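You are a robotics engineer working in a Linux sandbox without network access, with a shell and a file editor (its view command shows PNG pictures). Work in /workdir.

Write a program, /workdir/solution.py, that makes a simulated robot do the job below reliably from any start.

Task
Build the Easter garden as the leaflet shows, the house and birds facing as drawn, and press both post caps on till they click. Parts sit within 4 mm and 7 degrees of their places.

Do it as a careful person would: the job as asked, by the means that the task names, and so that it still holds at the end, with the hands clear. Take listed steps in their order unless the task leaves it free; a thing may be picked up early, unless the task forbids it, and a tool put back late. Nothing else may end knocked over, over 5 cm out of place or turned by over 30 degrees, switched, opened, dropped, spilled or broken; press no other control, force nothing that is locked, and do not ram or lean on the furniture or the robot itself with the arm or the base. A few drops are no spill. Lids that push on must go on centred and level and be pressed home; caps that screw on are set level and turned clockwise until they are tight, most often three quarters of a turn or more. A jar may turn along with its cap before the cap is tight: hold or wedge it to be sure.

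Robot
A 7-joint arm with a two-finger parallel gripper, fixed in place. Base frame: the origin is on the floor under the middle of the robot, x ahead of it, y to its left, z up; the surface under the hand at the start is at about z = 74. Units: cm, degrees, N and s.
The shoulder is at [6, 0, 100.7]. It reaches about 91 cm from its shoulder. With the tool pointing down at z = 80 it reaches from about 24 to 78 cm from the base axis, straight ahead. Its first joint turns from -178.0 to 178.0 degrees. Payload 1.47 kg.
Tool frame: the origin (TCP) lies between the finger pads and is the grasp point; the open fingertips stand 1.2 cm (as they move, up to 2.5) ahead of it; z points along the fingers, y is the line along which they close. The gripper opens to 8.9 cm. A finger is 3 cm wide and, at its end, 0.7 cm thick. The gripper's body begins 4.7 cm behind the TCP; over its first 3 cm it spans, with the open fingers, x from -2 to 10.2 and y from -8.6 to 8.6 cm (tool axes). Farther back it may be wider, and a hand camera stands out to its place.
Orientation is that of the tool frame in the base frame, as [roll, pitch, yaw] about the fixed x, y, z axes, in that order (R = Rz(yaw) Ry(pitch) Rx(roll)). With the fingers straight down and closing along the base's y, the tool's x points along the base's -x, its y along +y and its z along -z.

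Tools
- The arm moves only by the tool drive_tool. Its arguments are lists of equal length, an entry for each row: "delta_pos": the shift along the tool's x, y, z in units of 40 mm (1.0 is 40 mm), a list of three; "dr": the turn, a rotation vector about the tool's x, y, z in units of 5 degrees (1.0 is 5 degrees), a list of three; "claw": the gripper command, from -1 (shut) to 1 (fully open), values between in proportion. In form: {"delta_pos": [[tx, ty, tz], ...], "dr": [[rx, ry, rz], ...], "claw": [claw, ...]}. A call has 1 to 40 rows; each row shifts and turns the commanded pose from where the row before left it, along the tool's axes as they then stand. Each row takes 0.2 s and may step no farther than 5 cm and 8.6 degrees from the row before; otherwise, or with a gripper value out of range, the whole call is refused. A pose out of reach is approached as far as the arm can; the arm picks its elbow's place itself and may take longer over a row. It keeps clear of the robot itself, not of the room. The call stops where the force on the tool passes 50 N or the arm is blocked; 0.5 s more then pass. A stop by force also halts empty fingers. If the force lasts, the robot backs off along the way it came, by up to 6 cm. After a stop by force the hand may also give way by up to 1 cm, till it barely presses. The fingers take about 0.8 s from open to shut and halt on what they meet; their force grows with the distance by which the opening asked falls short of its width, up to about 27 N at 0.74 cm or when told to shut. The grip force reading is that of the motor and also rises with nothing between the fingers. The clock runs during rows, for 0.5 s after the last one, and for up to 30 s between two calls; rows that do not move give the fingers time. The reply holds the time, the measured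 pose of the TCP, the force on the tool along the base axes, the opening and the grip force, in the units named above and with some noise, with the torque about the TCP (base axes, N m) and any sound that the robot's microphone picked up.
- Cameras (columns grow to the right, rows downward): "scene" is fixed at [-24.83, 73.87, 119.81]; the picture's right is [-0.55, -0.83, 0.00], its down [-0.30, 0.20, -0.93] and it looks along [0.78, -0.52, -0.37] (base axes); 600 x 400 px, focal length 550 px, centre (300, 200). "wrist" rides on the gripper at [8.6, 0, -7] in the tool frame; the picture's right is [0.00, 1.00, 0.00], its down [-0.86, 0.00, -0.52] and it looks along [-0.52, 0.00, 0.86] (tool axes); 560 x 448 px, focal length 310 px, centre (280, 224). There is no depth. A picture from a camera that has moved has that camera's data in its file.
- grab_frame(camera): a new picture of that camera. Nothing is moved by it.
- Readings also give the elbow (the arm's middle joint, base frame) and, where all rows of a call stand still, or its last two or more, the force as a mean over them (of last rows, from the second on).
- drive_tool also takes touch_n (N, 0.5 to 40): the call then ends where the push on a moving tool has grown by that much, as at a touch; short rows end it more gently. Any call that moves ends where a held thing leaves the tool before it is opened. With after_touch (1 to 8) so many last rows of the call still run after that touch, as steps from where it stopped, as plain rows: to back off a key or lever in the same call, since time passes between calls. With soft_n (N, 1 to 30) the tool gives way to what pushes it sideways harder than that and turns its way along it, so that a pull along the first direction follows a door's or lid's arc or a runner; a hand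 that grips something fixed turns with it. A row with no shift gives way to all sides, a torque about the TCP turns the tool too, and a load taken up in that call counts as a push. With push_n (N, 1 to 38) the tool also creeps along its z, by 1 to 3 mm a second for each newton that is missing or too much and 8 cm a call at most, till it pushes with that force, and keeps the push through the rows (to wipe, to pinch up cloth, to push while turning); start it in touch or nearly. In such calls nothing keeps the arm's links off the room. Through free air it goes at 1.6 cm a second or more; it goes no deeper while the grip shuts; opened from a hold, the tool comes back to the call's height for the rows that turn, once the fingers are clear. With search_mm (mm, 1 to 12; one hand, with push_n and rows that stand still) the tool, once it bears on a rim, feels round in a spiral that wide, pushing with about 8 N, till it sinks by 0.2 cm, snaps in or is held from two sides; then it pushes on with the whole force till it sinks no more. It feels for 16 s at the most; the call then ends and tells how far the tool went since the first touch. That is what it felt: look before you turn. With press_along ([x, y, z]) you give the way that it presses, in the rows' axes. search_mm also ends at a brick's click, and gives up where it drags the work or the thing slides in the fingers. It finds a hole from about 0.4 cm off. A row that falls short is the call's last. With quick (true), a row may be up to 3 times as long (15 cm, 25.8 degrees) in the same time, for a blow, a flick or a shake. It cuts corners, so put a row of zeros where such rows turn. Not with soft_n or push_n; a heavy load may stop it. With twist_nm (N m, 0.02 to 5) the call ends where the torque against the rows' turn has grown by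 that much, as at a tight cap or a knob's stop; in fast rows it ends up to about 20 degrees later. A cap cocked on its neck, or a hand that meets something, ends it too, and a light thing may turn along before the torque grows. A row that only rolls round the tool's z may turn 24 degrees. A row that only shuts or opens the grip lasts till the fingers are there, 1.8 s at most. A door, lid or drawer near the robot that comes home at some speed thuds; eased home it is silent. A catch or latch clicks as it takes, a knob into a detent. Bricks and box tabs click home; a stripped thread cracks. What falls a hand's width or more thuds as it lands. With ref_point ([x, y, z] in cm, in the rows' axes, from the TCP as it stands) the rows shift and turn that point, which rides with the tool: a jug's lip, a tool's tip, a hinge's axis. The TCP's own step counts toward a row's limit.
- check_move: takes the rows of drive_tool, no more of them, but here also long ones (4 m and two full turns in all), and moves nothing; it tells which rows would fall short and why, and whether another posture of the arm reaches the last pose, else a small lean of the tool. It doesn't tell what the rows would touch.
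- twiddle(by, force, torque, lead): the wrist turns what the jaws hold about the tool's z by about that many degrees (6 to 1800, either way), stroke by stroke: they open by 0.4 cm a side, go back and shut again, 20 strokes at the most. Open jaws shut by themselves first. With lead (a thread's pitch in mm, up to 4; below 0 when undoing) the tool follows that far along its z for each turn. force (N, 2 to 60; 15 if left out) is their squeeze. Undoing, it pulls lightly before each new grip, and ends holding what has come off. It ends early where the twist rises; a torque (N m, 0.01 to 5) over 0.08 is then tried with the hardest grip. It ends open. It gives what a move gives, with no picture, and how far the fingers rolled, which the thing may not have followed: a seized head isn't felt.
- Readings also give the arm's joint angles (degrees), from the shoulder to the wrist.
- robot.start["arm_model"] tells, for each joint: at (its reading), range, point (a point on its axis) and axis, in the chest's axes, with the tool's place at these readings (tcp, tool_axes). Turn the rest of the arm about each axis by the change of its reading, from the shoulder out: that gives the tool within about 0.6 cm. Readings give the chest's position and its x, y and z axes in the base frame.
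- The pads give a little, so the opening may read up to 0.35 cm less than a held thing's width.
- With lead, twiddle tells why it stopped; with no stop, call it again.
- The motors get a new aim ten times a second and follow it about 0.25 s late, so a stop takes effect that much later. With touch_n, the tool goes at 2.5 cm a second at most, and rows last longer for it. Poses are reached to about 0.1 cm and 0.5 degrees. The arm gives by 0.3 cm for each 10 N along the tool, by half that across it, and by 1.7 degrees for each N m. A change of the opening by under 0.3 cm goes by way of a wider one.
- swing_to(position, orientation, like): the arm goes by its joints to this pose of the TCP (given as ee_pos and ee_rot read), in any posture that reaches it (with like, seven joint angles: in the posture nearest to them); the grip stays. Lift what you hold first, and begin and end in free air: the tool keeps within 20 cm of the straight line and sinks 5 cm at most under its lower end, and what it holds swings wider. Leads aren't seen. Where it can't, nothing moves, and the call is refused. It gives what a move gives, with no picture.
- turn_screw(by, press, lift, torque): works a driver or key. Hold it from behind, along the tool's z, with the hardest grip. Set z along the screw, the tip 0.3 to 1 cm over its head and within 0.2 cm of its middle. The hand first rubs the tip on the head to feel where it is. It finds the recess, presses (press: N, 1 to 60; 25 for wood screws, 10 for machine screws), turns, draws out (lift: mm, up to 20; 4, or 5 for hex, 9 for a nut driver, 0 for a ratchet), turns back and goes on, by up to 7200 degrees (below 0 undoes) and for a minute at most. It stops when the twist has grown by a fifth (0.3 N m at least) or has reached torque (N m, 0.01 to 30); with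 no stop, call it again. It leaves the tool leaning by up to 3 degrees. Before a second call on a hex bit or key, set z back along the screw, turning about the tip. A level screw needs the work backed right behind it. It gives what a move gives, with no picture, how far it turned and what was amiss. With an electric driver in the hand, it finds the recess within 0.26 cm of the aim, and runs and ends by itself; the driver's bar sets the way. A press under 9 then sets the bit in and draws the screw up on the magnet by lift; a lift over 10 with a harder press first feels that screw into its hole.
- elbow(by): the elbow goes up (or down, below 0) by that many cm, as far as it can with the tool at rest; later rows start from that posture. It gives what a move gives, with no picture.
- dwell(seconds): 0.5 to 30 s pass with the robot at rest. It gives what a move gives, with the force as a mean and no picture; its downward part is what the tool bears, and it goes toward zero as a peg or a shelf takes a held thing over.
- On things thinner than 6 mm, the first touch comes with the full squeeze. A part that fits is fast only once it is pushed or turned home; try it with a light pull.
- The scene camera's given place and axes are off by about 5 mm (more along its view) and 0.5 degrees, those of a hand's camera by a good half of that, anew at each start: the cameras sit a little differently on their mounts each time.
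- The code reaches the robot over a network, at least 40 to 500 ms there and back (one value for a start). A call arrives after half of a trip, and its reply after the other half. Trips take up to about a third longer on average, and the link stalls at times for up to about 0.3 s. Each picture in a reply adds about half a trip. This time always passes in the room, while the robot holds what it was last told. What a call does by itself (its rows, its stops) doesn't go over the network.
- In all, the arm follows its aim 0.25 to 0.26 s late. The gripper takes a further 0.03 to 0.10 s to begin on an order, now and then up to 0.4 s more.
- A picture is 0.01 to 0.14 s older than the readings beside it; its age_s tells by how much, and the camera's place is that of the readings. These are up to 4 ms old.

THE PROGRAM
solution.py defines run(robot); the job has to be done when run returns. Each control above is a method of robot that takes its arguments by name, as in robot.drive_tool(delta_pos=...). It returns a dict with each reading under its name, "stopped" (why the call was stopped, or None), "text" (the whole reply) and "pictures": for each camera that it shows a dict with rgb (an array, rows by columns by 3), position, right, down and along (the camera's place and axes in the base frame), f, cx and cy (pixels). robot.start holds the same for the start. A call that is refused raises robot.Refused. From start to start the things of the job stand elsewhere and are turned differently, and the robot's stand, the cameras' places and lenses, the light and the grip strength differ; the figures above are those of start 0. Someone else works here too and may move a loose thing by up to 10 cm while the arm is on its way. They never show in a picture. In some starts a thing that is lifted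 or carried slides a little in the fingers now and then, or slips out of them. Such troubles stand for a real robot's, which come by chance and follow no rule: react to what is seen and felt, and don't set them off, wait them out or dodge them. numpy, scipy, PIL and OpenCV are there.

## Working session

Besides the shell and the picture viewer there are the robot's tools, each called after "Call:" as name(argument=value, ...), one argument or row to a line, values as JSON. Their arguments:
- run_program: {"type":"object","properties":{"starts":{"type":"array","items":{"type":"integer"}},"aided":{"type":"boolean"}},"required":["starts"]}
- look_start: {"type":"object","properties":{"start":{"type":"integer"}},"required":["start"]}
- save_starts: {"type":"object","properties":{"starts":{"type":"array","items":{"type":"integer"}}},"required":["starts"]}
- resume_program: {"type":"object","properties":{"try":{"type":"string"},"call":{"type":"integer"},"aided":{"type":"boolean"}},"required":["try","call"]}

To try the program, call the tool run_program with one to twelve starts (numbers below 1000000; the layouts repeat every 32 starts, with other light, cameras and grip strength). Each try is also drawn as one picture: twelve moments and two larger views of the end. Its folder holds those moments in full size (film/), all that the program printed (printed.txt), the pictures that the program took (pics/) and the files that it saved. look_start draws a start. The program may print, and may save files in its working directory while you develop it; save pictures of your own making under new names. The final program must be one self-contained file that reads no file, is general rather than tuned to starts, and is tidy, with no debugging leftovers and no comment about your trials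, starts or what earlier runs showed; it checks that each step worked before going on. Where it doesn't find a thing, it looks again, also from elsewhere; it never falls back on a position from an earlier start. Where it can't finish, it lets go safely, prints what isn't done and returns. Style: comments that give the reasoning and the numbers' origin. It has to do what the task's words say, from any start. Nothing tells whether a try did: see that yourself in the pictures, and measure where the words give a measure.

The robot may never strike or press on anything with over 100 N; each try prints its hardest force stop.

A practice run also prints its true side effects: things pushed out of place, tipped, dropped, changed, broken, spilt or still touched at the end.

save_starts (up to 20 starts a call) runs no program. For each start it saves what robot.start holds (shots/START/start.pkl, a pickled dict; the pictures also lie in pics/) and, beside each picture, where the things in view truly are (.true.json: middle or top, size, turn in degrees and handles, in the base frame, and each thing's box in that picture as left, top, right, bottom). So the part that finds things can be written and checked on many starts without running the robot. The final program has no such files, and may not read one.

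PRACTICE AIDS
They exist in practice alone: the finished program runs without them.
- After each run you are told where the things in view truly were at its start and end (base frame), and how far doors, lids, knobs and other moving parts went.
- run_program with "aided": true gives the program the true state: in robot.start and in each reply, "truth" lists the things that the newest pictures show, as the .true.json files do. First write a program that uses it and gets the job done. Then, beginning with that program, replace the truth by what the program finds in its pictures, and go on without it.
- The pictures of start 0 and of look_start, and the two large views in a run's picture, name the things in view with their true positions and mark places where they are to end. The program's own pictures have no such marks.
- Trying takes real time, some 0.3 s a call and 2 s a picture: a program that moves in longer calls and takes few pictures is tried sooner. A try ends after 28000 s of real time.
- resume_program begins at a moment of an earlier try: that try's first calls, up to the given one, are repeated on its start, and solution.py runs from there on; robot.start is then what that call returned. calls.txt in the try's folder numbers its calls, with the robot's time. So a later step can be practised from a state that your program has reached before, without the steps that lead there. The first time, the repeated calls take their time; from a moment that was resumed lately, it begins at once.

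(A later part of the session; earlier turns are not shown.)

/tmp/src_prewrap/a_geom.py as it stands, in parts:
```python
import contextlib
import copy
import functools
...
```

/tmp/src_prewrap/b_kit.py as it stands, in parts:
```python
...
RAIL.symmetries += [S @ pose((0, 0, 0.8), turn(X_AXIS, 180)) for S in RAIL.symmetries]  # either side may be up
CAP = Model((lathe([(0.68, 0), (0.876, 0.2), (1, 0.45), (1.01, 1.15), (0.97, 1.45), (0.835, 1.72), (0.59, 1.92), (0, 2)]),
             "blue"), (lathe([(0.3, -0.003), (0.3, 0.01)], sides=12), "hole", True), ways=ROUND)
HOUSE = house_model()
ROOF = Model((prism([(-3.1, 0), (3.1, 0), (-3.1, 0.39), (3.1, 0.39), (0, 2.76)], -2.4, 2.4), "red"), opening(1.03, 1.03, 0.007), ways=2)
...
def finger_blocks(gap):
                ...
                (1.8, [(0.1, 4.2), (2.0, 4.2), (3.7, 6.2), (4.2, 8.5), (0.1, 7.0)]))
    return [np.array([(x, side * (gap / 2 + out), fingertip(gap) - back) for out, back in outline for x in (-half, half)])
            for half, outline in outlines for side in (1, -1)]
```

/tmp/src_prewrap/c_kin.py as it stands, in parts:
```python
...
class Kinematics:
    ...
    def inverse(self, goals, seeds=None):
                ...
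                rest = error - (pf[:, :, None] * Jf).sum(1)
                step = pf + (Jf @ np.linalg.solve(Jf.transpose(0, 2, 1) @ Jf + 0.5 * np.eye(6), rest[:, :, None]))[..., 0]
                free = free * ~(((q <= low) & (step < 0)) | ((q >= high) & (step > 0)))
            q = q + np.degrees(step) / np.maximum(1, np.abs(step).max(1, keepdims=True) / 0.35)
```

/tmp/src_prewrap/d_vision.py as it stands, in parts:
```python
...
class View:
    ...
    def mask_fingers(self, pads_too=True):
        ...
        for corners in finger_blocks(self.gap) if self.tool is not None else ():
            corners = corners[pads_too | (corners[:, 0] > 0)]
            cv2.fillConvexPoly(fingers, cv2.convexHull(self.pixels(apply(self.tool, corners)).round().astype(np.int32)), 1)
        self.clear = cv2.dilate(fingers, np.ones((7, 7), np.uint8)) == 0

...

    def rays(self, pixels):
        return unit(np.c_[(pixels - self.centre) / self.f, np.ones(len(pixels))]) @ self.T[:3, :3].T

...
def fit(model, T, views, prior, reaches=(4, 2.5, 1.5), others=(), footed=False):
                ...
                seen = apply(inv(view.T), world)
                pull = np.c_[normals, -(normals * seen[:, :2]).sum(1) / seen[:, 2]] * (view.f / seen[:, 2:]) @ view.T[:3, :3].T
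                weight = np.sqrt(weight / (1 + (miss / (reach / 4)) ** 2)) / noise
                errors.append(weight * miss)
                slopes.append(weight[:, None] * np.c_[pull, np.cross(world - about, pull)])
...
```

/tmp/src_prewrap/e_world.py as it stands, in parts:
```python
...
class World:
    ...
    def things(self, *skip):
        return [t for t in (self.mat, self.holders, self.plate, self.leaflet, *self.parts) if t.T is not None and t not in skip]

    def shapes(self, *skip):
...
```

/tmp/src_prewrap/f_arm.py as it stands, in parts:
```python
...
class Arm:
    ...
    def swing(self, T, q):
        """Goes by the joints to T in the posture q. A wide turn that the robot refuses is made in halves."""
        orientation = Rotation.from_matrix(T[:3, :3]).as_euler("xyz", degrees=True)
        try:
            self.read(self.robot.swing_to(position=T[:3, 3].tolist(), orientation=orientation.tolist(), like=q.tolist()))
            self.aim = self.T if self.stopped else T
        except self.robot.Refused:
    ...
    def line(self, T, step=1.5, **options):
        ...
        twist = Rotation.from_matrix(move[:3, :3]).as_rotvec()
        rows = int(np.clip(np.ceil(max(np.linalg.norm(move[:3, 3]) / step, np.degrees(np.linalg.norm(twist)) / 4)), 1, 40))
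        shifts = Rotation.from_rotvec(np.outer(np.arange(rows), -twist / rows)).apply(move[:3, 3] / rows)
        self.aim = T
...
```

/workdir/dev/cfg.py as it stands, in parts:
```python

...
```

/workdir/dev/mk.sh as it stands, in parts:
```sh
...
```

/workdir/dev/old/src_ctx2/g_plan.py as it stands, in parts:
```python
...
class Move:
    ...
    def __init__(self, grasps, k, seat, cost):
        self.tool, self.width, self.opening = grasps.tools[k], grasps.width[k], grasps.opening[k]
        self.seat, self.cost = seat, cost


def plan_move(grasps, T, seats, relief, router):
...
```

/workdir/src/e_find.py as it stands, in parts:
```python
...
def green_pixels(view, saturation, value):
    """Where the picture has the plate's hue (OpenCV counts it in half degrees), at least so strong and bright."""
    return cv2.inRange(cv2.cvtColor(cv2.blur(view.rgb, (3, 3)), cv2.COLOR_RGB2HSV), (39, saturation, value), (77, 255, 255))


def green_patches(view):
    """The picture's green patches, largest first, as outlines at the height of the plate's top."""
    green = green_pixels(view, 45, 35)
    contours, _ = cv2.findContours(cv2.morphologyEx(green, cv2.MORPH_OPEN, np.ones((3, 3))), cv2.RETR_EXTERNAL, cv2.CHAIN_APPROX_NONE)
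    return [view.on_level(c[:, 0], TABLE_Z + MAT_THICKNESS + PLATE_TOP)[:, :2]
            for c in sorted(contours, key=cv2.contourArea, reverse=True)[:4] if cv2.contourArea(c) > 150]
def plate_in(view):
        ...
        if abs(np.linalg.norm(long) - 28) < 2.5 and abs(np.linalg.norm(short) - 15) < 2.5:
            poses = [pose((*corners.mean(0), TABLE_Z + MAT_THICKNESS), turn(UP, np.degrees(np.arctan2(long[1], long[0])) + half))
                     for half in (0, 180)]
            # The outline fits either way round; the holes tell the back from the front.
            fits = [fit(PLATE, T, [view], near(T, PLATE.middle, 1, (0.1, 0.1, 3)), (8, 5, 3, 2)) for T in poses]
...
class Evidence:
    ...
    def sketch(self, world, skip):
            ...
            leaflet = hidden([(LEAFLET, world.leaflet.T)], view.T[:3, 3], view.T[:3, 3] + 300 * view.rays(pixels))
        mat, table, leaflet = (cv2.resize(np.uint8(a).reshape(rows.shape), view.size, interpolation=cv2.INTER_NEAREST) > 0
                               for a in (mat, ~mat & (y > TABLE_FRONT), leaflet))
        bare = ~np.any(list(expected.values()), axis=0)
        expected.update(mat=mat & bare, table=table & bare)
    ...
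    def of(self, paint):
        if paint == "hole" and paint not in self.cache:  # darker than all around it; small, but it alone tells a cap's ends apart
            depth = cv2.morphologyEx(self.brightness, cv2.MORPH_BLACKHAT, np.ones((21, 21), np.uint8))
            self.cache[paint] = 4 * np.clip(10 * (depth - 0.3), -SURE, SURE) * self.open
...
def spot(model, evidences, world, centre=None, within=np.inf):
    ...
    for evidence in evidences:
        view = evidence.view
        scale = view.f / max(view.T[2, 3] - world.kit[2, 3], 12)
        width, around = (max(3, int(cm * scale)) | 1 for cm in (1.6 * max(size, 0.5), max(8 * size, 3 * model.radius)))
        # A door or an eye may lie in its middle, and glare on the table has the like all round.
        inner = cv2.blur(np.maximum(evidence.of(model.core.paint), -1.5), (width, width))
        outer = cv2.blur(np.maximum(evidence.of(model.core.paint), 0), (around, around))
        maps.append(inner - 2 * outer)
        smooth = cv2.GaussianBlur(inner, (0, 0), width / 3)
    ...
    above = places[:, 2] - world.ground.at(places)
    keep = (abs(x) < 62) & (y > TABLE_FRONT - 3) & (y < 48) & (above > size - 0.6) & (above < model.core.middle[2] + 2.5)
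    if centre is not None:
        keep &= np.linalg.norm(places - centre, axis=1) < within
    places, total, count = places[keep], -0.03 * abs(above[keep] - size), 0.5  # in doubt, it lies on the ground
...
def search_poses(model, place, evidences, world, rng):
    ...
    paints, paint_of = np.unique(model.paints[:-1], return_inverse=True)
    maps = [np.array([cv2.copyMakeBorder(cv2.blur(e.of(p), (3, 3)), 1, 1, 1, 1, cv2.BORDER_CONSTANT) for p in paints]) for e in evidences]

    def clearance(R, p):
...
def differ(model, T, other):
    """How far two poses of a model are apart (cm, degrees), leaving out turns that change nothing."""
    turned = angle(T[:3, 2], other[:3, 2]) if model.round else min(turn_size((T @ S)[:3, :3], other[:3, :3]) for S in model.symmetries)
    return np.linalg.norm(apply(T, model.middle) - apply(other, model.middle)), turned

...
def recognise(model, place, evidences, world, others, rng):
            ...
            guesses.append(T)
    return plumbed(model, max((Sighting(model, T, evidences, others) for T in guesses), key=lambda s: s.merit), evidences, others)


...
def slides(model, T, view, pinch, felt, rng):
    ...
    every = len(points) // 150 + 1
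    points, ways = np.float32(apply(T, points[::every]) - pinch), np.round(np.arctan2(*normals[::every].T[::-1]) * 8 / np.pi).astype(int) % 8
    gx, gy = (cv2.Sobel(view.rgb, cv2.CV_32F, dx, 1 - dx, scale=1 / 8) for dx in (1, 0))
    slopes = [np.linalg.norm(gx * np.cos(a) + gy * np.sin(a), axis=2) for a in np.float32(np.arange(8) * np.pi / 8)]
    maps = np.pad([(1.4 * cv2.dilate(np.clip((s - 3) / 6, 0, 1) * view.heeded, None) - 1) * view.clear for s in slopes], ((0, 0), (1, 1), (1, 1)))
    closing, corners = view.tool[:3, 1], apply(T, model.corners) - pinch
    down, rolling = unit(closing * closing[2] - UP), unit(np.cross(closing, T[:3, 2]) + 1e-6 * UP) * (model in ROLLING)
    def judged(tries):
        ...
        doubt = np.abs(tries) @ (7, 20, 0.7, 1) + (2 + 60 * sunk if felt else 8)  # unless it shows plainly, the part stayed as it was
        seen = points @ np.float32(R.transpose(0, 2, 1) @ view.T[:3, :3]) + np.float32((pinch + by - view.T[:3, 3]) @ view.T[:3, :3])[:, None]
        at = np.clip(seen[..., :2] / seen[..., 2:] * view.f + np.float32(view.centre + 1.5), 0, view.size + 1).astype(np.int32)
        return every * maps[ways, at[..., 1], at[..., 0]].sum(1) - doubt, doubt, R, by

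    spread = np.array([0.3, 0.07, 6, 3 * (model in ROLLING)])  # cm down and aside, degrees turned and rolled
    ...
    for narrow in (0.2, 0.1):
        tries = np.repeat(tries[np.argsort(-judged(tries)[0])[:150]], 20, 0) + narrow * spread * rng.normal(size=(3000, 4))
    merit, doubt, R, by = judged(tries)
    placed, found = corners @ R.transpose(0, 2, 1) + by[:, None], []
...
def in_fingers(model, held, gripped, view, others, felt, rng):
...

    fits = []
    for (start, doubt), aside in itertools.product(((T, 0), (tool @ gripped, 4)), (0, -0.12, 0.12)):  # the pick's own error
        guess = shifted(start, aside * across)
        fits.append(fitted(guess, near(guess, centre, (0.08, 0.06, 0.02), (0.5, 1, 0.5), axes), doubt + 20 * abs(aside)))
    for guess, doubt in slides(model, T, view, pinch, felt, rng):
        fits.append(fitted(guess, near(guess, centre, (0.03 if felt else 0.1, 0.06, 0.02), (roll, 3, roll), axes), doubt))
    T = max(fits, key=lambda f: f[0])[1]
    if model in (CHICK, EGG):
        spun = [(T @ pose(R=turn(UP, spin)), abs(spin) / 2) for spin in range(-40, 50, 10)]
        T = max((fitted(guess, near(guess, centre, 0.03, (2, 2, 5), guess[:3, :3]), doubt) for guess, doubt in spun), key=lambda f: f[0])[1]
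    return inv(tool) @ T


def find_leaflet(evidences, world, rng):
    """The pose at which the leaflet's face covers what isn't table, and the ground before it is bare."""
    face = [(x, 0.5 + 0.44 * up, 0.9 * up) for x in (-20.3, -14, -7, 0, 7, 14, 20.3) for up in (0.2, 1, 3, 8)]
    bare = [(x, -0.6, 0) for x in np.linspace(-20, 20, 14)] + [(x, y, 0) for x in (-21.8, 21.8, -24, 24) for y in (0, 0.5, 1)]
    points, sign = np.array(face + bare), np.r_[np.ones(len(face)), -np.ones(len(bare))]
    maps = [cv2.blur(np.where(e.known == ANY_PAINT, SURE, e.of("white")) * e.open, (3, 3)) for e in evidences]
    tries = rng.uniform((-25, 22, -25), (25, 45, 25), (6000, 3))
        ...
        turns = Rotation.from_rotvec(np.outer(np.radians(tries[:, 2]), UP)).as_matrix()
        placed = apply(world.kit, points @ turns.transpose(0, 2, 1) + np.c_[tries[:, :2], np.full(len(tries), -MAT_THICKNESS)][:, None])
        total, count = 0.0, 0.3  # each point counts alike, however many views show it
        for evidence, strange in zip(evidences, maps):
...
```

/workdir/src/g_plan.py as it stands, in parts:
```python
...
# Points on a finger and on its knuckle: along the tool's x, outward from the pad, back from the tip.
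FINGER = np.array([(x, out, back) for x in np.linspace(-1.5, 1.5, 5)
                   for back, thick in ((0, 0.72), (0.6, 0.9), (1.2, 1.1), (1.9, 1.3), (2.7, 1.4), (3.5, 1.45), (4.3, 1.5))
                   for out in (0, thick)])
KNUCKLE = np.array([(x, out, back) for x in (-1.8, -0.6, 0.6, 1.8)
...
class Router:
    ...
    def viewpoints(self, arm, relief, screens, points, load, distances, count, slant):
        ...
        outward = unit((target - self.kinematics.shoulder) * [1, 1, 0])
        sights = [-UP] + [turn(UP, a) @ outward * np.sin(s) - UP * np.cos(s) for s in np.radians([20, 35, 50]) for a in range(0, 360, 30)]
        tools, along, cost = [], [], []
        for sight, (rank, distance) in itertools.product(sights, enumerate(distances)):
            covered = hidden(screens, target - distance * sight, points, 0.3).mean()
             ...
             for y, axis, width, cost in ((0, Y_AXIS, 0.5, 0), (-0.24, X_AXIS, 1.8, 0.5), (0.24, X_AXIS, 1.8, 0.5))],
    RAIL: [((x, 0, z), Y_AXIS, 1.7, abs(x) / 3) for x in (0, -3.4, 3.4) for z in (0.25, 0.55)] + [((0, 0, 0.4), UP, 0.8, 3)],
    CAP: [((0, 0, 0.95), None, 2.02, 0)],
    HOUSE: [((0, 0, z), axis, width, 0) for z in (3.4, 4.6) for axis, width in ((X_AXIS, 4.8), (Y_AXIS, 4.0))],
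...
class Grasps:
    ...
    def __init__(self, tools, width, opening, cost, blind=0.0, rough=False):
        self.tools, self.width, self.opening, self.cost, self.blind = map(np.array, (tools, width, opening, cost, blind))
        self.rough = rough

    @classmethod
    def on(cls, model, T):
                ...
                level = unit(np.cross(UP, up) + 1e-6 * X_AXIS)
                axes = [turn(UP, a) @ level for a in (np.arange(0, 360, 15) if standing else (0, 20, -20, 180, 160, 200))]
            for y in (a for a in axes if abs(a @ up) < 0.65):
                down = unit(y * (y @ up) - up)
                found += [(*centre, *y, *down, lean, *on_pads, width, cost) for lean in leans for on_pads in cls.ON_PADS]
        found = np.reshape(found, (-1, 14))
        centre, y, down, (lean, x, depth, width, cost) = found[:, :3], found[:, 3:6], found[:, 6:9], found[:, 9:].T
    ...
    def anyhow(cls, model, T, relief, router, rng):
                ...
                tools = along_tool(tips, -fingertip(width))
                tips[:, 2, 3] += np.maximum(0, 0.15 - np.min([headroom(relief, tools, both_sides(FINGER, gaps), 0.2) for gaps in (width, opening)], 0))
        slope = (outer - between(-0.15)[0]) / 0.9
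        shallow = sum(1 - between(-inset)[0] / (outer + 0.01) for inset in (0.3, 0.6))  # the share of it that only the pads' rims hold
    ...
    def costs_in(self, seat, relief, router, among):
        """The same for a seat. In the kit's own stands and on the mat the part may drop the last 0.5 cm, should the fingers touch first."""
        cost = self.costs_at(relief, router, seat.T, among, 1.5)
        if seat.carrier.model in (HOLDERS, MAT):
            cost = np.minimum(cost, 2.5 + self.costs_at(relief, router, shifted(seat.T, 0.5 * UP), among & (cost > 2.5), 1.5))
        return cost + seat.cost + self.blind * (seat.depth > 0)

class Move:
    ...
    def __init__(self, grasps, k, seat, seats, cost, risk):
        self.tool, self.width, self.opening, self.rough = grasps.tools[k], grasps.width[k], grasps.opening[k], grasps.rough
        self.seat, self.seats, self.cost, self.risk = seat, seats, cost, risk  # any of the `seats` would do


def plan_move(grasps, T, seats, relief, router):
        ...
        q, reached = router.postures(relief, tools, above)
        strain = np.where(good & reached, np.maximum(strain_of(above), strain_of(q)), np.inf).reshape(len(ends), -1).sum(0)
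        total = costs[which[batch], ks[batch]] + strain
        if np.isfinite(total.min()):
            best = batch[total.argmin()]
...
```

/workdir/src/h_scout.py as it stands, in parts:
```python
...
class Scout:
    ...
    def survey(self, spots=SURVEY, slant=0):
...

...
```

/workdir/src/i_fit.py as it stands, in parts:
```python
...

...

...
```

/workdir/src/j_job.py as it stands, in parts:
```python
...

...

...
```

```bash
cd /workdir/dev; cat > /tmp/e3.py <<'E'
from ed import sub
sub('a_geom.py','''import contextlib
''','''"""Builds the Easter garden in the leaflet's order.

The plate and the loose parts are found by their paints and measured by fitting their outlines to
wrist-camera pictures. For each part a grasp is planned that suits both where it lies and where it
goes; where there is none, it is first stood in a holder or turned on the mat. Over its hole the
part is looked at in the fingers, felt in with light dabs, and looked at again once it is let go.
After any setback the hand is emptied and the step starts again from new pictures.
"""
import contextlib
''')
sub('b_kit.py','''CAP = Model((lathe([(0.68, 0), (0.876, 0.2), (1, 0.45), (1.01, 1.15), (0.97, 1.45), (0.835, 1.72), (0.59, 1.92), (0, 2)]),
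             "blue"), (lathe(''','''CAP = Model((lathe([(0.68, 0), (0.876, 0.2), (1, 0.45), (1.01, 1.15), (0.97, 1.45), (0.835, 1.72), (0.59, 1.92),
                    (0, 2)]), "blue"),
            (lathe(''')
sub('b_kit.py','''    return [np.array([(x, side * (gap / 2 + out), fingertip(gap) - back) for out, back in outline for x in (-half, half)])
            for half, outline in outlines for side in (1, -1)]''','''    return [np.array([(x, side * (gap / 2 + out), fingertip(gap) - back) for out, back in edge for x in (-half, half)])
            for half, edge in outlines for side in (1, -1)]''')
sub('c_kin.py','''                step = pf + (Jf @ np.linalg.solve(Jf.transpose(0, 2, 1) @ Jf + 0.5 * np.eye(6), rest[:, :, None]))[..., 0]
''','''                damped = Jf.transpose(0, 2, 1) @ Jf + 0.5 * np.eye(6)
                step = pf + (Jf @ np.linalg.solve(damped, rest[:, :, None]))[..., 0]
''')
sub('d_vision.py','''            corners = corners[pads_too | (corners[:, 0] > 0)]
            cv2.fillConvexPoly(fingers, cv2.convexHull(self.pixels(apply(self.tool, corners)).round().astype(np.int32)), 1)
''','''            pixels = self.pixels(apply(self.tool, corners[pads_too | (corners[:, 0] > 0)]))
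            cv2.fillConvexPoly(fingers, cv2.convexHull(pixels.round().astype(np.int32)), 1)
''')
sub('d_vision.py','''                pull = np.c_[normals, -(normals * seen[:, :2]).sum(1) / seen[:, 2]] * (view.f / seen[:, 2:]) @ view.T[:3, :3].T
''','''                pull = np.c_[normals, -(normals * seen[:, :2]).sum(1) / seen[:, 2]] * (view.f / seen[:, 2:])
                pull = pull @ view.T[:3, :3].T
''')
sub('e_find.py','''    return cv2.inRange(cv2.cvtColor(cv2.blur(view.rgb, (3, 3)), cv2.COLOR_RGB2HSV), (39, saturation, value), (77, 255, 255))
''','''    hsv = cv2.cvtColor(cv2.blur(view.rgb, (3, 3)), cv2.COLOR_RGB2HSV)
    return cv2.inRange(hsv, (39, saturation, value), (77, 255, 255))
''')
sub('e_find.py','''    green = green_pixels(view, 45, 35)
    contours, _ = cv2.findContours(cv2.morphologyEx(green, cv2.MORPH_OPEN, np.ones((3, 3))), cv2.RETR_EXTERNAL, cv2.CHAIN_APPROX_NONE)
''','''    green = cv2.morphologyEx(green_pixels(view, 45, 35), cv2.MORPH_OPEN, np.ones((3, 3)))
    contours, _ = cv2.findContours(green, cv2.RETR_EXTERNAL, cv2.CHAIN_APPROX_NONE)
''')
sub('e_find.py','''            poses = [pose((*corners.mean(0), TABLE_Z + MAT_THICKNESS), turn(UP, np.degrees(np.arctan2(long[1], long[0])) + half))
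                     for half in (0, 180)]
''','''            heading = np.degrees(np.arctan2(long[1], long[0]))
            poses = [pose((*corners.mean(0), TABLE_Z + MAT_THICKNESS), turn(UP, heading + half)) for half in (0, 180)]
''')
sub('e_find.py','''        mat, table, leaflet = (cv2.resize(np.uint8(a).reshape(rows.shape), view.size, interpolation=cv2.INTER_NEAREST) > 0
                               for a in (mat, ~mat & (y > TABLE_FRONT), leaflet))
''','''        coarse = [np.uint8(where).reshape(rows.shape) for where in (mat, ~mat & (y > TABLE_FRONT), leaflet)]
        mat, table, leaflet = (cv2.resize(where, view.size, interpolation=cv2.INTER_NEAREST) > 0 for where in coarse)
''')
sub('e_find.py','''        if paint == "hole" and paint not in self.cache:  # darker than all around it; small, but it alone tells a cap's ends apart
''','''        """The evidence for a paint. A hole is darker than all around it, and it alone tells a cap's ends apart."""
        if paint == "hole" and paint not in self.cache:
''')
sub('e_find.py','''    keep = (abs(x) < 62) & (y > TABLE_FRONT - 3) & (y < 48) & (above > size - 0.6) & (above < model.core.middle[2] + 2.5)
''','''    keep = (abs(x) < 62) & (y > TABLE_FRONT - 3) & (y < 48)
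    keep &= (above > size - 0.6) & (above < model.core.middle[2] + 2.5)
''')
sub('d_vision.py','''    def rays(self, pixels):
''','''    def cells(self, points, R, offsets):
        """For many turns and offsets of some points: their columns and rows in a map with a border of one pixel."""
        axes, eye = self.T[:3, :3], self.T[:3, 3]
        seen = points @ np.float32(R.transpose(0, 2, 1) @ axes) + np.float32((offsets - eye) @ axes)[:, None]
        pixels = seen[..., :2] / np.maximum(seen[..., 2:], 0.5) * self.f + np.float32(self.centre + 1.5)
        return np.moveaxis(np.clip(pixels, 0, self.size + 1).astype(np.int32), -1, 0)

    def rays(self, pixels):
''')
sub('e_find.py','''            view = evidence.view
            axes, eye = view.T[:3, :3], view.T[:3, 3]
            side = (((eye - p)[:, None] @ R)[:, 0] @ sides.T).argmax(1)
            seen = points[side] @ np.float32(R.transpose(0, 2, 1) @ axes) + np.float32((p - eye) @ axes)[:, None]
            at = np.clip(seen[..., :2] / np.maximum(seen[..., 2:], 0.5) * view.f + np.float32(view.centre + 1.5), 0, view.size + 1).astype(np.int32)
            total += areas[side] * stack[paint_of[solids[side]], at[..., 1], at[..., 0]].mean(1)
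''','''            side = (((evidence.view.T[:3, 3] - p)[:, None] @ R)[:, 0] @ sides.T).argmax(1)
            columns, rows = evidence.view.cells(points[side], R, p)
            total += areas[side] * stack[paint_of[solids[side]], rows, columns].mean(1)
''')
sub('e_find.py','''    maps = [np.array([cv2.copyMakeBorder(cv2.blur(e.of(p), (3, 3)), 1, 1, 1, 1, cv2.BORDER_CONSTANT) for p in paints]) for e in evidences]
''','''    maps = [np.array([np.pad(cv2.blur(e.of(paint), (3, 3)), 1) for paint in paints]) for e in evidences]
''')
sub('e_find.py','''    turned = angle(T[:3, 2], other[:3, 2]) if model.round else min(turn_size((T @ S)[:3, :3], other[:3, :3]) for S in model.symmetries)
''','''    if model.round:
        turned = angle(T[:3, 2], other[:3, 2])
    else:
        turned = min(turn_size((T @ S)[:3, :3], other[:3, :3]) for S in model.symmetries)
''')
sub('e_find.py','''    return plumbed(model, max((Sighting(model, T, evidences, others) for T in guesses), key=lambda s: s.merit), evidences, others)
''','''    best = max((Sighting(model, T, evidences, others) for T in guesses), key=lambda s: s.merit)
    return plumbed(model, best, evidences, others)
''')
sub('e_find.py','''    points, ways = np.float32(apply(T, points[::every]) - pinch), np.round(np.arctan2(*normals[::every].T[::-1]) * 8 / np.pi).astype(int) % 8
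''','''    points = np.float32(apply(T, points[::every]) - pinch)
    ways = np.round(np.arctan2(*normals[::every].T[::-1]) * 8 / np.pi).astype(int) % 8
''')
sub('e_find.py','''    maps = np.pad([(1.4 * cv2.dilate(np.clip((s - 3) / 6, 0, 1) * view.heeded, None) - 1) * view.clear for s in slopes], ((0, 0), (1, 1), (1, 1)))
''','''    edges = [cv2.dilate(np.clip((slope - 3) / 6, 0, 1) * view.heeded, None) for slope in slopes]
    maps = np.array([np.pad((1.4 * edge - 1) * view.clear, 1) for edge in edges])
''')
sub('e_find.py','''        seen = points @ np.float32(R.transpose(0, 2, 1) @ view.T[:3, :3]) + np.float32((pinch + by - view.T[:3, 3]) @ view.T[:3, :3])[:, None]
        at = np.clip(seen[..., :2] / seen[..., 2:] * view.f + np.float32(view.centre + 1.5), 0, view.size + 1).astype(np.int32)
        return every * maps[ways, at[..., 1], at[..., 0]].sum(1) - doubt, doubt, R, by
''','''        columns, rows = view.cells(points, R, pinch + by)
        return every * maps[ways, rows, columns].sum(1) - doubt, doubt, R, by
''')
sub('e_find.py','''        tries = np.repeat(tries[np.argsort(-judged(tries)[0])[:150]], 20, 0) + narrow * spread * rng.normal(size=(3000, 4))
''','''        best = tries[np.argsort(-judged(tries)[0])[:150]]
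        tries = np.repeat(best, 20, 0) + narrow * spread * rng.normal(size=(3000, 4))
''')
sub('e_find.py','''    fits = []
    for (start, doubt), aside in itertools.product(((T, 0), (tool @ gripped, 4)), (0, -0.12, 0.12)):  # the pick's own error
        guess = shifted(start, aside * across)
        fits.append(fitted(guess, near(guess, centre, (0.08, 0.06, 0.02), (0.5, 1, 0.5), axes), doubt + 20 * abs(aside)))
    for guess, doubt in slides(model, T, view, pinch, felt, rng):
        fits.append(fitted(guess, near(guess, centre, (0.03 if felt else 0.1, 0.06, 0.02), (roll, 3, roll), axes), doubt))
    T = max(fits, key=lambda f: f[0])[1]
    if model in (CHICK, EGG):
        spun = [(T @ pose(R=turn(UP, spin)), abs(spin) / 2) for spin in range(-40, 50, 10)]
        T = max((fitted(guess, near(guess, centre, 0.03, (2, 2, 5), guess[:3, :3]), doubt) for guess, doubt in spun), key=lambda f: f[0])[1]
''','''    fits = []
    for (start, doubt), aside in itertools.product(((T, 0), (tool @ gripped, 4)), (0, -0.12, 0.12)):
        guess = shifted(start, aside * across)  # by the pick's own error
        prior = near(guess, centre, (0.08, 0.06, 0.02), (0.5, 1, 0.5), axes)
        fits.append(fitted(guess, prior, doubt + 20 * abs(aside)))
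    for guess, doubt in slides(model, T, view, pinch, felt, rng):
        prior = near(guess, centre, (0.03 if felt else 0.1, 0.06, 0.02), (roll, 3, roll), axes)
        fits.append(fitted(guess, prior, doubt))
    T = max(fits, key=lambda f: f[0])[1]
    if model in (CHICK, EGG):  # these can also spin between the pads
        spun = [(T @ pose(R=turn(UP, spin)), abs(spin) / 2) for spin in range(-40, 50, 10)]
        fits = [fitted(guess, near(guess, centre, 0.03, (2, 2, 5), guess[:3, :3]), doubt) for guess, doubt in spun]
        T = max(fits, key=lambda f: f[0])[1]
''')
sub('e_find.py','''    bare = [(x, -0.6, 0) for x in np.linspace(-20, 20, 14)] + [(x, y, 0) for x in (-21.8, 21.8, -24, 24) for y in (0, 0.5, 1)]
''','''    bare = [(x, -0.6, 0) for x in np.linspace(-20, 20, 14)]
    bare += [(x, y, 0) for x in (-21.8, 21.8, -24, 24) for y in (0, 0.5, 1)]
''')
sub('e_find.py','''        placed = apply(world.kit, points @ turns.transpose(0, 2, 1) + np.c_[tries[:, :2], np.full(len(tries), -MAT_THICKNESS)][:, None])
''','''        feet = np.c_[tries[:, :2], np.full(len(tries), -MAT_THICKNESS)]
        placed = apply(world.kit, points @ turns.transpose(0, 2, 1) + feet[:, None])
''')
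sub('e_world.py','''        return [t for t in (self.mat, self.holders, self.plate, self.leaflet, *self.parts) if t.T is not None and t not in skip]
''','''        every = (self.mat, self.holders, self.plate, self.leaflet, *self.parts)
        return [thing for thing in every if thing.T is not None and thing not in skip]
''')
sub('f_arm.py','''        orientation = Rotation.from_matrix(T[:3, :3]).as_euler("xyz", degrees=True)
        try:
            self.read(self.robot.swing_to(position=T[:3, 3].tolist(), orientation=orientation.tolist(), like=q.tolist()))
''','''        orientation = Rotation.from_matrix(T[:3, :3]).as_euler("xyz", degrees=True).tolist()
        try:
            self.read(self.robot.swing_to(position=T[:3, 3].tolist(), orientation=orientation, like=q.tolist()))
''')
sub('f_arm.py','''        rows = int(np.clip(np.ceil(max(np.linalg.norm(move[:3, 3]) / step, np.degrees(np.linalg.norm(twist)) / 4)), 1, 40))
''','''        needed = max(np.linalg.norm(move[:3, 3]) / step, np.degrees(np.linalg.norm(twist)) / 4)
        rows = int(np.clip(np.ceil(needed), 1, 40))
''')
sub('g_plan.py','''FINGER = np.array([(x, out, back) for x in np.linspace(-1.5, 1.5, 5)
                   for back, thick in ((0, 0.72), (0.6, 0.9), (1.2, 1.1), (1.9, 1.3), (2.7, 1.4), (3.5, 1.45), (4.3, 1.5))
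                   for out in (0, thick)])''','''TAPER = ((0, 0.72), (0.6, 0.9), (1.2, 1.1), (1.9, 1.3), (2.7, 1.4), (3.5, 1.45), (4.3, 1.5))
FINGER = np.array([(x, out, back) for x in np.linspace(-1.5, 1.5, 5) for back, thick in TAPER for out in (0, thick)])''')
sub('g_plan.py','''        sights = [-UP] + [turn(UP, a) @ outward * np.sin(s) - UP * np.cos(s) for s in np.radians([20, 35, 50]) for a in range(0, 360, 30)]
''','''        sights = [-UP] + [turn(UP, a) @ outward * np.sin(s) - UP * np.cos(s)
                          for s in np.radians([20, 35, 50]) for a in range(0, 360, 30)]
''')
sub('g_plan.py','''    RAIL: [((x, 0, z), Y_AXIS, 1.7, abs(x) / 3) for x in (0, -3.4, 3.4) for z in (0.25, 0.55)] + [((0, 0, 0.4), UP, 0.8, 3)],
''','''    RAIL: [*[((x, 0, z), Y_AXIS, 1.7, abs(x) / 3) for x in (0, -3.4, 3.4) for z in (0.25, 0.55)],
           ((0, 0, 0.4), UP, 0.8, 3)],
''')
sub('g_plan.py','''        self.tools, self.width, self.opening, self.cost, self.blind = map(np.array, (tools, width, opening, cost, blind))
        self.rough = rough
''','''        self.tools, self.width, self.opening = np.array(tools), np.array(width), np.array(opening)
        self.cost, self.blind, self.rough = np.array(cost), np.array(blind), rough
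''')
sub('g_plan.py','''                axes = [turn(UP, a) @ level for a in (np.arange(0, 360, 15) if standing else (0, 20, -20, 180, 160, 200))]
''','''                sides = range(0, 360, 15) if standing else (0, 20, -20, 180, 160, 200)
                axes = [turn(UP, a) @ level for a in sides]
''')
sub('g_plan.py','''                found += [(*centre, *y, *down, lean, *on_pads, width, cost) for lean in leans for on_pads in cls.ON_PADS]
''','''                found += [(*centre, *y, *down, lean, *at, width, cost) for lean in leans for at in cls.ON_PADS]
''')
sub('g_plan.py','''                tips[:, 2, 3] += np.maximum(0, 0.15 - np.min([headroom(relief, tools, both_sides(FINGER, gaps), 0.2) for gaps in (width, opening)], 0))
''','''                heights = [headroom(relief, tools, both_sides(FINGER, gaps), 0.2) for gaps in (width, opening)]
                tips[:, 2, 3] += np.maximum(0, 0.15 - np.min(heights, 0))
''')
sub('g_plan.py','''        """The same for a seat. In the kit's own stands and on the mat the part may drop the last 0.5 cm, should the fingers touch first."""
''','''        """The same for a seat. In a holder or on the mat the fingers may touch first, and the part drop by 0.5 cm."""
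''')
sub('g_plan.py','''            cost = np.minimum(cost, 2.5 + self.costs_at(relief, router, shifted(seat.T, 0.5 * UP), among & (cost > 2.5), 1.5))
''','''            higher = self.costs_at(relief, router, shifted(seat.T, 0.5 * UP), among & (cost > 2.5), 1.5)
            cost = np.minimum(cost, 2.5 + higher)
''')
sub('g_plan.py','''        self.tool, self.width, self.opening, self.rough = grasps.tools[k], grasps.width[k], grasps.opening[k], grasps.rough
        self.seat, self.seats, self.cost, self.risk = seat, seats, cost, risk  # any of the `seats` would do
''','''        self.tool, self.width, self.opening = grasps.tools[k], grasps.width[k], grasps.opening[k]
        self.seat, self.seats = seat, seats  # any of the `seats` would do
        self.rough, self.cost, self.risk = grasps.rough, cost, risk
''')
sub('g_plan.py','''        strain = np.where(good & reached, np.maximum(strain_of(above), strain_of(q)), np.inf).reshape(len(ends), -1).sum(0)
        total = costs[which[batch], ks[batch]] + strain
''','''        strain = np.where(good & reached, np.maximum(strain_of(above), strain_of(q)), np.inf)
        total = costs[which[batch], ks[batch]] + strain.reshape(len(ends), -1).sum(0)
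''')
sub('h_scout.py','''        views = []
        for T in self.router.viewpoints(self.arm, relief, world.screens(*skip), points, self.load(), distances, count, slant):
''','''        views, screens = [], world.screens(*skip)
        for T in self.router.viewpoints(self.arm, relief, screens, points, self.load(), distances, count, slant):
''')
sub('h_scout.py','''        return [view for at in spots
                for view in self.views_of(apply(self.world.kit, [(*at, 0)]), (36, 42), 1, slant, self.world.parts, cautious=True)]
''','''        places = [apply(self.world.kit, [(*at, 0)]) for at in spots]
        return [view for at in places for view in self.views_of(at, (36, 42), 1, slant, self.world.parts, True)]
''')
sub('h_scout.py','''            T, support = max((fitted(shifted(carrier.T, by)) for by in box((-0.7, 0, 0.7), (-0.7, 0, 0.7), (0,))), key=lambda f: f[1])
''','''            fits = [fitted(shifted(carrier.T, by)) for by in box((-0.7, 0, 0.7), (-0.7, 0, 0.7), (0,))]
            T, support = max(fits, key=lambda f: f[1])
''')
sub('h_scout.py','''            sighting = Sighting(part.model, part.T, [Evidence(view, world, [part]) for view in showing], world.screens(part))
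''','''            evidences = [Evidence(view, world, [part]) for view in showing]
            sighting = Sighting(part.model, part.T, evidences, world.screens(part))
''')
sub('i_fit.py','''        part.T = fit(model, part.T, views + [view], near(part.T, model.middle, 0.1, 1), (1.5,), others)[0] if views else T
''','''        if views:
            T, _ = fit(model, part.T, views + [view], near(part.T, model.middle, 0.1, 1), (1.5,), others)
        part.T = T
''')
sub('i_fit.py','''        move = plan_move(Grasps([inv(self.held)], [move.width], [move.opening], [0.0]), None, nearby, relief, self.router)
''','''        grasp = Grasps([inv(self.held)], [move.width], [move.opening], [0.0])
        move = plan_move(grasp, None, nearby, relief, self.router)
''')
sub('i_fit.py','''        # Guesses at the picture's error. It tells distance worst, and an error of that kind shows in the touches' height.
        errors = rng.standard_t(3, (4000, 3)) * (0.06, 0.06, 0.05) + 0.1 * rng.standard_t(3, (4000, 1)) * (sight @ seat.T[:3, :3])
''','''        # Guesses at the picture's error. It tells distance worst, and such an error shows in the touches' height.
        errors = rng.standard_t(3, (4000, 3)) * (0.06, 0.06, 0.05)
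        errors += 0.1 * rng.standard_t(3, (4000, 1)) * (sight @ seat.T[:3, :3])
''')
sub('i_fit.py','''            arm.line(self.over(seat, seat.depth + 0.3, guesses[(chances @ odds).argmax()]), step=0.3, touch_n=self.LIGHT)
''','''            guess = guesses[(chances @ odds).argmax()]
            arm.line(self.over(seat, seat.depth + 0.3, guess), step=0.3, touch_n=self.LIGHT)
''')
sub('i_fit.py','''            if model is not RAIL and abs(height - seat.depth) > 0.22 and (height > seat.depth or not self.held_sideways()):
                self.held = inv(arm.T) @ shifted(arm.T @ self.held, (seat.depth - height) * UP)  # on the rim, so it has slid
''','''            amiss = seat.depth - height
            if model is not RAIL and abs(amiss) > 0.22 and (amiss < 0 or not self.held_sideways()):
                self.held = inv(arm.T) @ shifted(arm.T @ self.held, amiss * UP)  # it is on the rim, so it has slid
''')
sub('i_fit.py','''        best = max((Sighting(part.model, seat.T @ pose(R=turn(UP, a)), evidences, others) for a in (0, 90, 180, 270)), key=lambda s: s.merit)
''','''        ways = [Sighting(part.model, seat.T @ pose(R=turn(UP, a)), evidences, others) for a in (0, 90, 180, 270)]
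        best = max(ways, key=lambda s: s.merit)
''')
sub('j_job.py','''        cost += 0.1 * (relief.at(grid, 10.0) - kit[2, 3]) + ((reach - 48) / 16) ** 2 + np.linalg.norm(grid - start, axis=1) / 40
''','''        cost += 0.1 * (relief.at(grid, 10.0) - kit[2, 3])
        cost += ((reach - 48) / 16) ** 2 + np.linalg.norm(grid - start, axis=1) / 40
''')
sub('j_job.py','''                T = pose(place - turned @ model.middle * [1, 1, 0] + (lift - (model.points @ turned[2]).min()) * UP, turned)
''','''                height = lift - (model.points @ turned[2]).min()
                T = pose(place - turned @ model.middle * [1, 1, 0] + height * UP, turned)
''')
sub('j_job.py','''        grasps = Grasps.anyhow(part.model, part.T, relief, self.router, self.rng) if rough else Grasps.on(part.model, part.T)
''','''        model, T = part.model, part.T
        grasps = Grasps.anyhow(model, T, relief, self.router, self.rng) if rough else Grasps.on(model, T)
''')
sub('j_job.py','''turn_size((part.T @ grasps.tools)[:, :3, :3]''','''turn_size((T @ grasps.tools)[:, :3, :3]''')
sub('j_job.py','''        stops = self.ways_down(part, relief) if part.fetched else self.rests(part.model, part.T[:3, :3], relief, part.T[:3, 3], 0.5)
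''','''        if part.fetched:
            stops = self.ways_down(part, relief)
        else:
            stops = self.rests(part.model, part.T[:3, :3], relief, part.T[:3, 3], 0.5)
''')
sub('j_job.py','''"""Seats on the mat that leave a part as upright as can be: it is laid down, or let go on an edge to tip over."""''','''"""Seats on the mat that leave a part as upright as can be: laid down, or let go on an edge to tip over."""''')
sub('j_job.py','''        """The loose parts, and those of the given models on the plate, that come so near to the points; nearest first."""
        tree = cKDTree(points[:, :2])
        gaps = {p: tree.query(apply(p.T, p.model.skin)[:, :2])[0].min() for p in self.world.parts
                if p is not but and p.T is not None and (p.carrier is None or p.carrier is self.world.plate and p.model in built_in)}
''','''        """Loose parts, and those of the given models on the plate, that come so near to the points; nearest first."""
        world, tree = self.world, cKDTree(points[:, :2])
        movable = [p for p in world.parts if p.carrier is None or p.carrier is world.plate and p.model in built_in]
        gaps = {p: tree.query(apply(p.T, p.model.skin)[:, :2])[0].min()
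                for p in movable if p is not but and p.T is not None}
''')
sub('j_job.py','''        for other in self.parts_near(apply(part.T, part.model.skin), 8, part, [HEN, CHICK, EGG, *TULIPS.values()] + [PICKET] * (not fenced)):
''','''        removable = [HEN, CHICK, EGG, *TULIPS.values()] + [PICKET] * (not fenced)
        for other in self.parts_near(apply(part.T, part.model.skin), 8, part, removable):
''')
sub('j_job.py','''        if any(self.clear_away(other) for other in self.parts_near(apply(seats[0].T, part.model.skin), 0.5, part)):
            return None
''','''        def cleared(distance):
            """Whether a stray part so near to the seat has been taken away."""
            return any(map(self.clear_away, self.parts_near(apply(seats[0].T, part.model.skin), distance, part)))

        if cleared(0.5):
            return None
''')
sub('j_job.py','''        if not move and any(self.clear_away(other) for other in self.parts_near(apply(seats[0].T, part.model.skin), 5, part)):
''','''        if not move and cleared(5):
''')
sub('j_job.py','''                height = self.standing(part, seat, self.views_of(apply(seat.T, part.model.corners), (20, 25), 2, 45, [part]))
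''','''                views = self.views_of(apply(seat.T, part.model.corners), (20, 25), 2, 45, [part])
                height = self.standing(part, seat, views)
''')
E
PYTHONPATH=. python3 /tmp/e3.py && cd .. && python3 dev/wrap.py w && awk 'length>120{print FILENAME":"FNR":"length}' src/*.py; dev/mk.sh; cat dev/runmock.sh; sed -n 1,40p dev/mc.py
```

```text
##### /workdir/src/a_geom.py
##### /workdir/src/b_kit.py
ROOF = Model((prism([(-3.1, 0), (3.1, 0), (-3.1, 0.39), (3.1, 0.39), (0, 2.76)], -2.4, 2.4), "red"),
             opening(1.03, 1.03, 0.007), ways=2)
            (ball((0, 0, 2.75), (1.99, 1.3, 1.43)), "white"),
            (ball((1.21, 0, 4.41), (0.88, 0.88, 1.28), 0, 16), "white"),
LEAFLET = Model(([(x, y, z) for x in (-21, 21) for y, z in ((0, 0), (0, 0.3), (10.5, 28.5), (16.5, 26), (19.1, 0))],
                 "white"))
##### /workdir/src/c_kin.py
##### /workdir/src/d_vision.py
    left, right = (cast(model.solids, origin, view.rays(pixels + side * normals) @ T[:3, :3])[1]
                   for side in (1.2, -1.2))
        x = least_squares(errors, x, loss="cauchy", f_scale=reach / 5, x_scale=np.r_[spread, 0.3, 0.3, 0.3, 0.01],
                          max_nfev=15).x
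##### /workdir/src/e_find.py
        levels = [self.value[::4, ::4][(where & self.open)[::4, ::4]] / PAINTS[paint][4]
                  for paint, where in expected.items()]
        also = {"mat": beyond, "white": beyond | expected["wood"] & clipped,
                "glare": expected["table"] | expected["wood"]}
        # Unless it shows plainly, the part stayed as it was.
        doubt = np.abs(tries) @ (7, 20, 0.7, 1) + (2 + 60 * sunk if felt else 8)
##### /workdir/src/e_world.py
        self.parts += [Thing(NAMES[model], model)
                       for model in (ROOF, HOUSE, HEN, CHICK, CHICK, EGG, CAP, CAP, *TULIPS.values())]
##### /workdir/src/f_arm.py
##### /workdir/src/g_plan.py
                  *[box((-half, half), np.linspace(-5, 5, 6), (z,))
                    for half, z in ((2.6, -7), (3.4, -9.5), (3.9, -12), (3.9, -15))],
        # To stand a part up, the hand has few degrees to spare at either end.
        leans = range(-70, 71, 10 if standing else 4)
        pinched, passed = ((np.abs(seen[..., 1]) * ((aside < 1.5 + slack) & (ahead < slack))).max(1)
                           for slack in (0.15, 0.4))
        # Half of them close along its own axes.
        R[::2, :, 1] = rng.choice(np.vstack([T[:3, :3].T, -T[:3, :3].T]), len(R) // 2)
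        # The share of it that only the pads' rims hold.
        shallow = sum(1 - between(-inset)[0] / (outer + 0.01) for inset in (0.3, 0.6))
##### /workdir/src/h_scout.py
    # Overlapping views of the mat and its surroundings.
    SURVEY = ((-30, 8), (-10, -2), (14, 2), (36, -2), (48, 10), (38, 24), (24, 24))
##### /workdir/src/i_fit.py
        fits = [fit(model, T, [view], near(T, model.middle, (0.2, 0.2, 0.02), (1, 1, 3)), others=others)
                for T in guesses]
##### /workdir/src/j_job.py
        return [seat for seat in seats
                if min(headroom(relief, seat.T[None], points, 0.4)[0] for points in (body, [depth * UP])) > -0.05]
#!/bin/bash
# runmock.sh script "starts" args
export OMP_NUM_THREADS=1
echo $2 | tr ' ' '\n' | xargs -P 2 -I{} timeout 560 python3 $1 {} $3
"""Monte-Carlo of dropped parts: mc.py SEED0 SEED1"""
import sys,os
os.environ['LOGNAME_']=f'/tmp/mc_log_{sys.argv[1]}.txt'
exec(open('mock.py').read())
import io
PATHS=sorted(glob.glob('../runs/013_start*/state00.pkl')+glob.glob('../runs/01[4-7]_start*/state002[0-5].pkl'))
def drop(model,relief,at,rng):
    pts=np.vstack([model.skin,model.aspects[1].reshape(-1,3)[::5]])-model.balance
    def h(R,xy):
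        p=pts@R.T; p[:,:2]+=xy; return (relief.at(p)-p[:,2]).max()
    R=model.settled(Rotation.random(1,rng).as_matrix()[0]); xy=at[:2]; z=h(R,xy)
    if model is RAIL: R=turn(UP,np.degrees(np.arctan2(*STATE['job'].world.kit[1::-1,0]))+rng.normal(0,15)); z=h(R,xy)
    for k in range(1500):
        s=rng.choice([1,.3]); R1=Rotation.from_rotvec(rng.normal(0,.06*s*(.3 if model is RAIL else 1),3)).as_matrix()@R; d=rng.normal(0,.12*s,2); z1=h(R1,xy+d)
        if z1<z-.12*np.linalg.norm(d): R,xy,z=R1,xy+d,z1
    return pose(np.r_[xy,z]-R@model.balance,R)
def setup(seed):
    rng=np.random.default_rng(seed)
    while True:
        path=PATHS[rng.integers(len(PATHS))]; job=start(path); W=job.world
        if all(p.T is not None for p in W.parts): break
    job.steps=leaflet_steps(); k=int(rng.integers(20)); used=[]
    for st in job.steps[:k+1]:
        st.part=[p for p in W.parts if p.model is st.model and p not in used][0]; used.append(st.part); seat=st.seats(W.plate)[0]
        if st.index<k: st.seat=seat; st.part.T,st.part.carrier=seat.T,W.plate
    part=st.part; t=rng.random(); at=(1-t)*part.T[:3,3]+t*seat.T[:3,3]+rng.normal(0,3,3)
    part.T=part.carrier=None; relief=Relief(W.kit,W.shapes()); part.T=drop(part.model,relief,at,rng)
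    job.steps=job.steps[:max(i for i,x in enumerate(job.steps) if x.model is st.model)+1]; job.arm.clicks=0
    return job,st,path
if __name__=='__main__':
    mockify(); hook_all(); Builder.inspect=lambda s:None; Builder.MOVES=6
    for seed in range(int(sys.argv[1]),int(sys.argv[2])):
        job,st,path=setup(seed); part=st.part; where=kitp(part.T,part.model); t=time.time(); buf=io.StringIO(); log('#### seed',seed); risks=[]
        pk=Fitter.pick
        def pick(p,m,v): risks.append(f"{'R'*m.rough}{m.risk:.0f}{'' if p is part else p.name[:3]}"); return pk(job,p,m,v)
        job.pick=pick
        with contextlib.redirect_stdout(buf):
            try:
                while (s:=next((s for s in job.steps if not job.is_done(s)),None)) and s.moves<6 and buf.getvalue().count('\n')<2: job.attempt('The '+NAMES[s.model],job.work_on,s)
            except Exception: print(traceback.format_exc()[-900:])
```

```bash
cd /workdir/dev; python3 - <<'E'
from ed import sub
sub('g_plan.py','''        # To stand a part up, the hand has few degrees to spare at either end.
        leans =''','''        # Finer steps for a lying part: to stand it up, the hand has few degrees to spare at either end.
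        leans =''')
sub('g_plan.py','# The share of it that only the pads\' rims hold.','# The share of the part\'s width that only the pads\' rims hold.')
sub('g_plan.py','# Half of them close along its own axes.','# Half of the tries close along the part\'s own axes.')
sub('h_scout.py','''        return [view for at in places for view in self.views_of(at, (36, 42), 1, slant, self.world.parts, True)]
''','''        return [view for at in places
                for view in self.views_of(at, (36, 42), 1, slant, self.world.parts, cautious=True)]
''')
E
cat > t73.py <<'E'
from lib import *
run='26s18'; P=shots(run)
for k in (655,706,709,824,934,937,1017):
    v,W,part,p=shot(run,k,P)
    print(k,in_fingers(part.model,p['held'],p['held'],v,W.screens(),k%2==0,np.random.default_rng(0))[:3].round(3).ravel())
ks=[k for k in P if 886<=k<=892]; vs=[shot(run,k,P)[0] for k in ks]; W=shot(run,ks[-1],P)[1]
s=Scout.__new__(Scout); s.world=W; s.rng=np.random.default_rng(0); part=[p for p in W.parts if p.model is EGG][0]; part.T=None
r=s.identify(part,vs,thorough=True); print(r.T.round(3).ravel(),r.merit)
ks=[k for k in P if k<25 and P[k]['cam']=='wrist']; vs=[shot(run,k,P)[0] for k in ks]; W.leaflet.T=None
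print(find_leaflet([Evidence(v,W) for v in vs],W,s.rng).round(3).ravel(), plate_in(vs[0]))
E
export OMP_NUM_THREADS=1; (SRC=/tmp/src_prewrap python3 -W ignore t73.py > /tmp/o1 2>&1; SRC=/tmp/src_prewrap python3 -W ignore mc.py 100 106 > /tmp/m1 2>&1) & (python3 -W ignore t73.py > /tmp/o2 2>&1; sleep 1; python3 -W ignore mc.py 100 106 > /tmp/m2 2>&1); wait; diff /tmp/o1 /tmp/o2 && echo same; tail -3 /tmp/o2 | cut -c1-200; cat /tmp/m1 /tmp/m2 | cut -c1-200
```

```text
same
 [-0.705  0.71  -0.    34.896]
 [-0.     0.     1.    74.626]
 [ 0.     0.     0.     1.   ]]
100 ok   start7 16 hen [16.36 23.22  1.26] tilt 112 yaw 119 ['6', '6', '0'] 16s 
101 ok   start4 18 chick [22.16 21.24  2.72] tilt 103 yaw -130 ['0', '6', '1'] 20s 
102 ok   start6 3 picket [-8.04 16.83  2.27] tilt 90 yaw -35 ['R3', '12', '0', '0pic', '0pic', '0pic', '0pic'] 24s 
103 ok   start4 1 post [-24.38   5.79   2.07] tilt 90 yaw -119 ['1', '6'] 28s 
104 ok   start4 16 hen [11.75 12.41  3.23] tilt 98 yaw -101 ['R0', '6', '0'] 21s 
105 ok   start10 19 egg [24.87 29.57  0.71] tilt 92 yaw -118 ['0', '4', '1'] 72s 
100 ok   start7 16 hen [16.36 23.22  1.26] tilt 112 yaw 119 ['6', '6', '0'] 16s 
101 ok   start4 18 chick [22.16 21.24  2.72] tilt 103 yaw -130 ['0', '6', '1'] 21s 
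102 ok   start6 3 picket [-8.04 16.83  2.27] tilt 90 yaw -35 ['R3', '12', '0', '0pic', '0pic', '0pic', '0pic'] 23s 
103 ok   start4 1 post [-24.38   5.79   2.07] tilt 90 yaw -119 ['1', '6'] 25s 
104 ok   start4 16 hen [11.75 12.41  3.23] tilt 98 yaw -101 ['R0', '6', '0'] 17s 
105 ok   start10 19 egg [24.87 29.57  0.71] tilt 92 yaw -118 ['0', '4', '1'] 66s 
```

```bash
cd /workdir; dev/mk.sh; cp -r src /tmp/src_027; awk 'length>120' src/*.py | wc -l
```

```text
0
```

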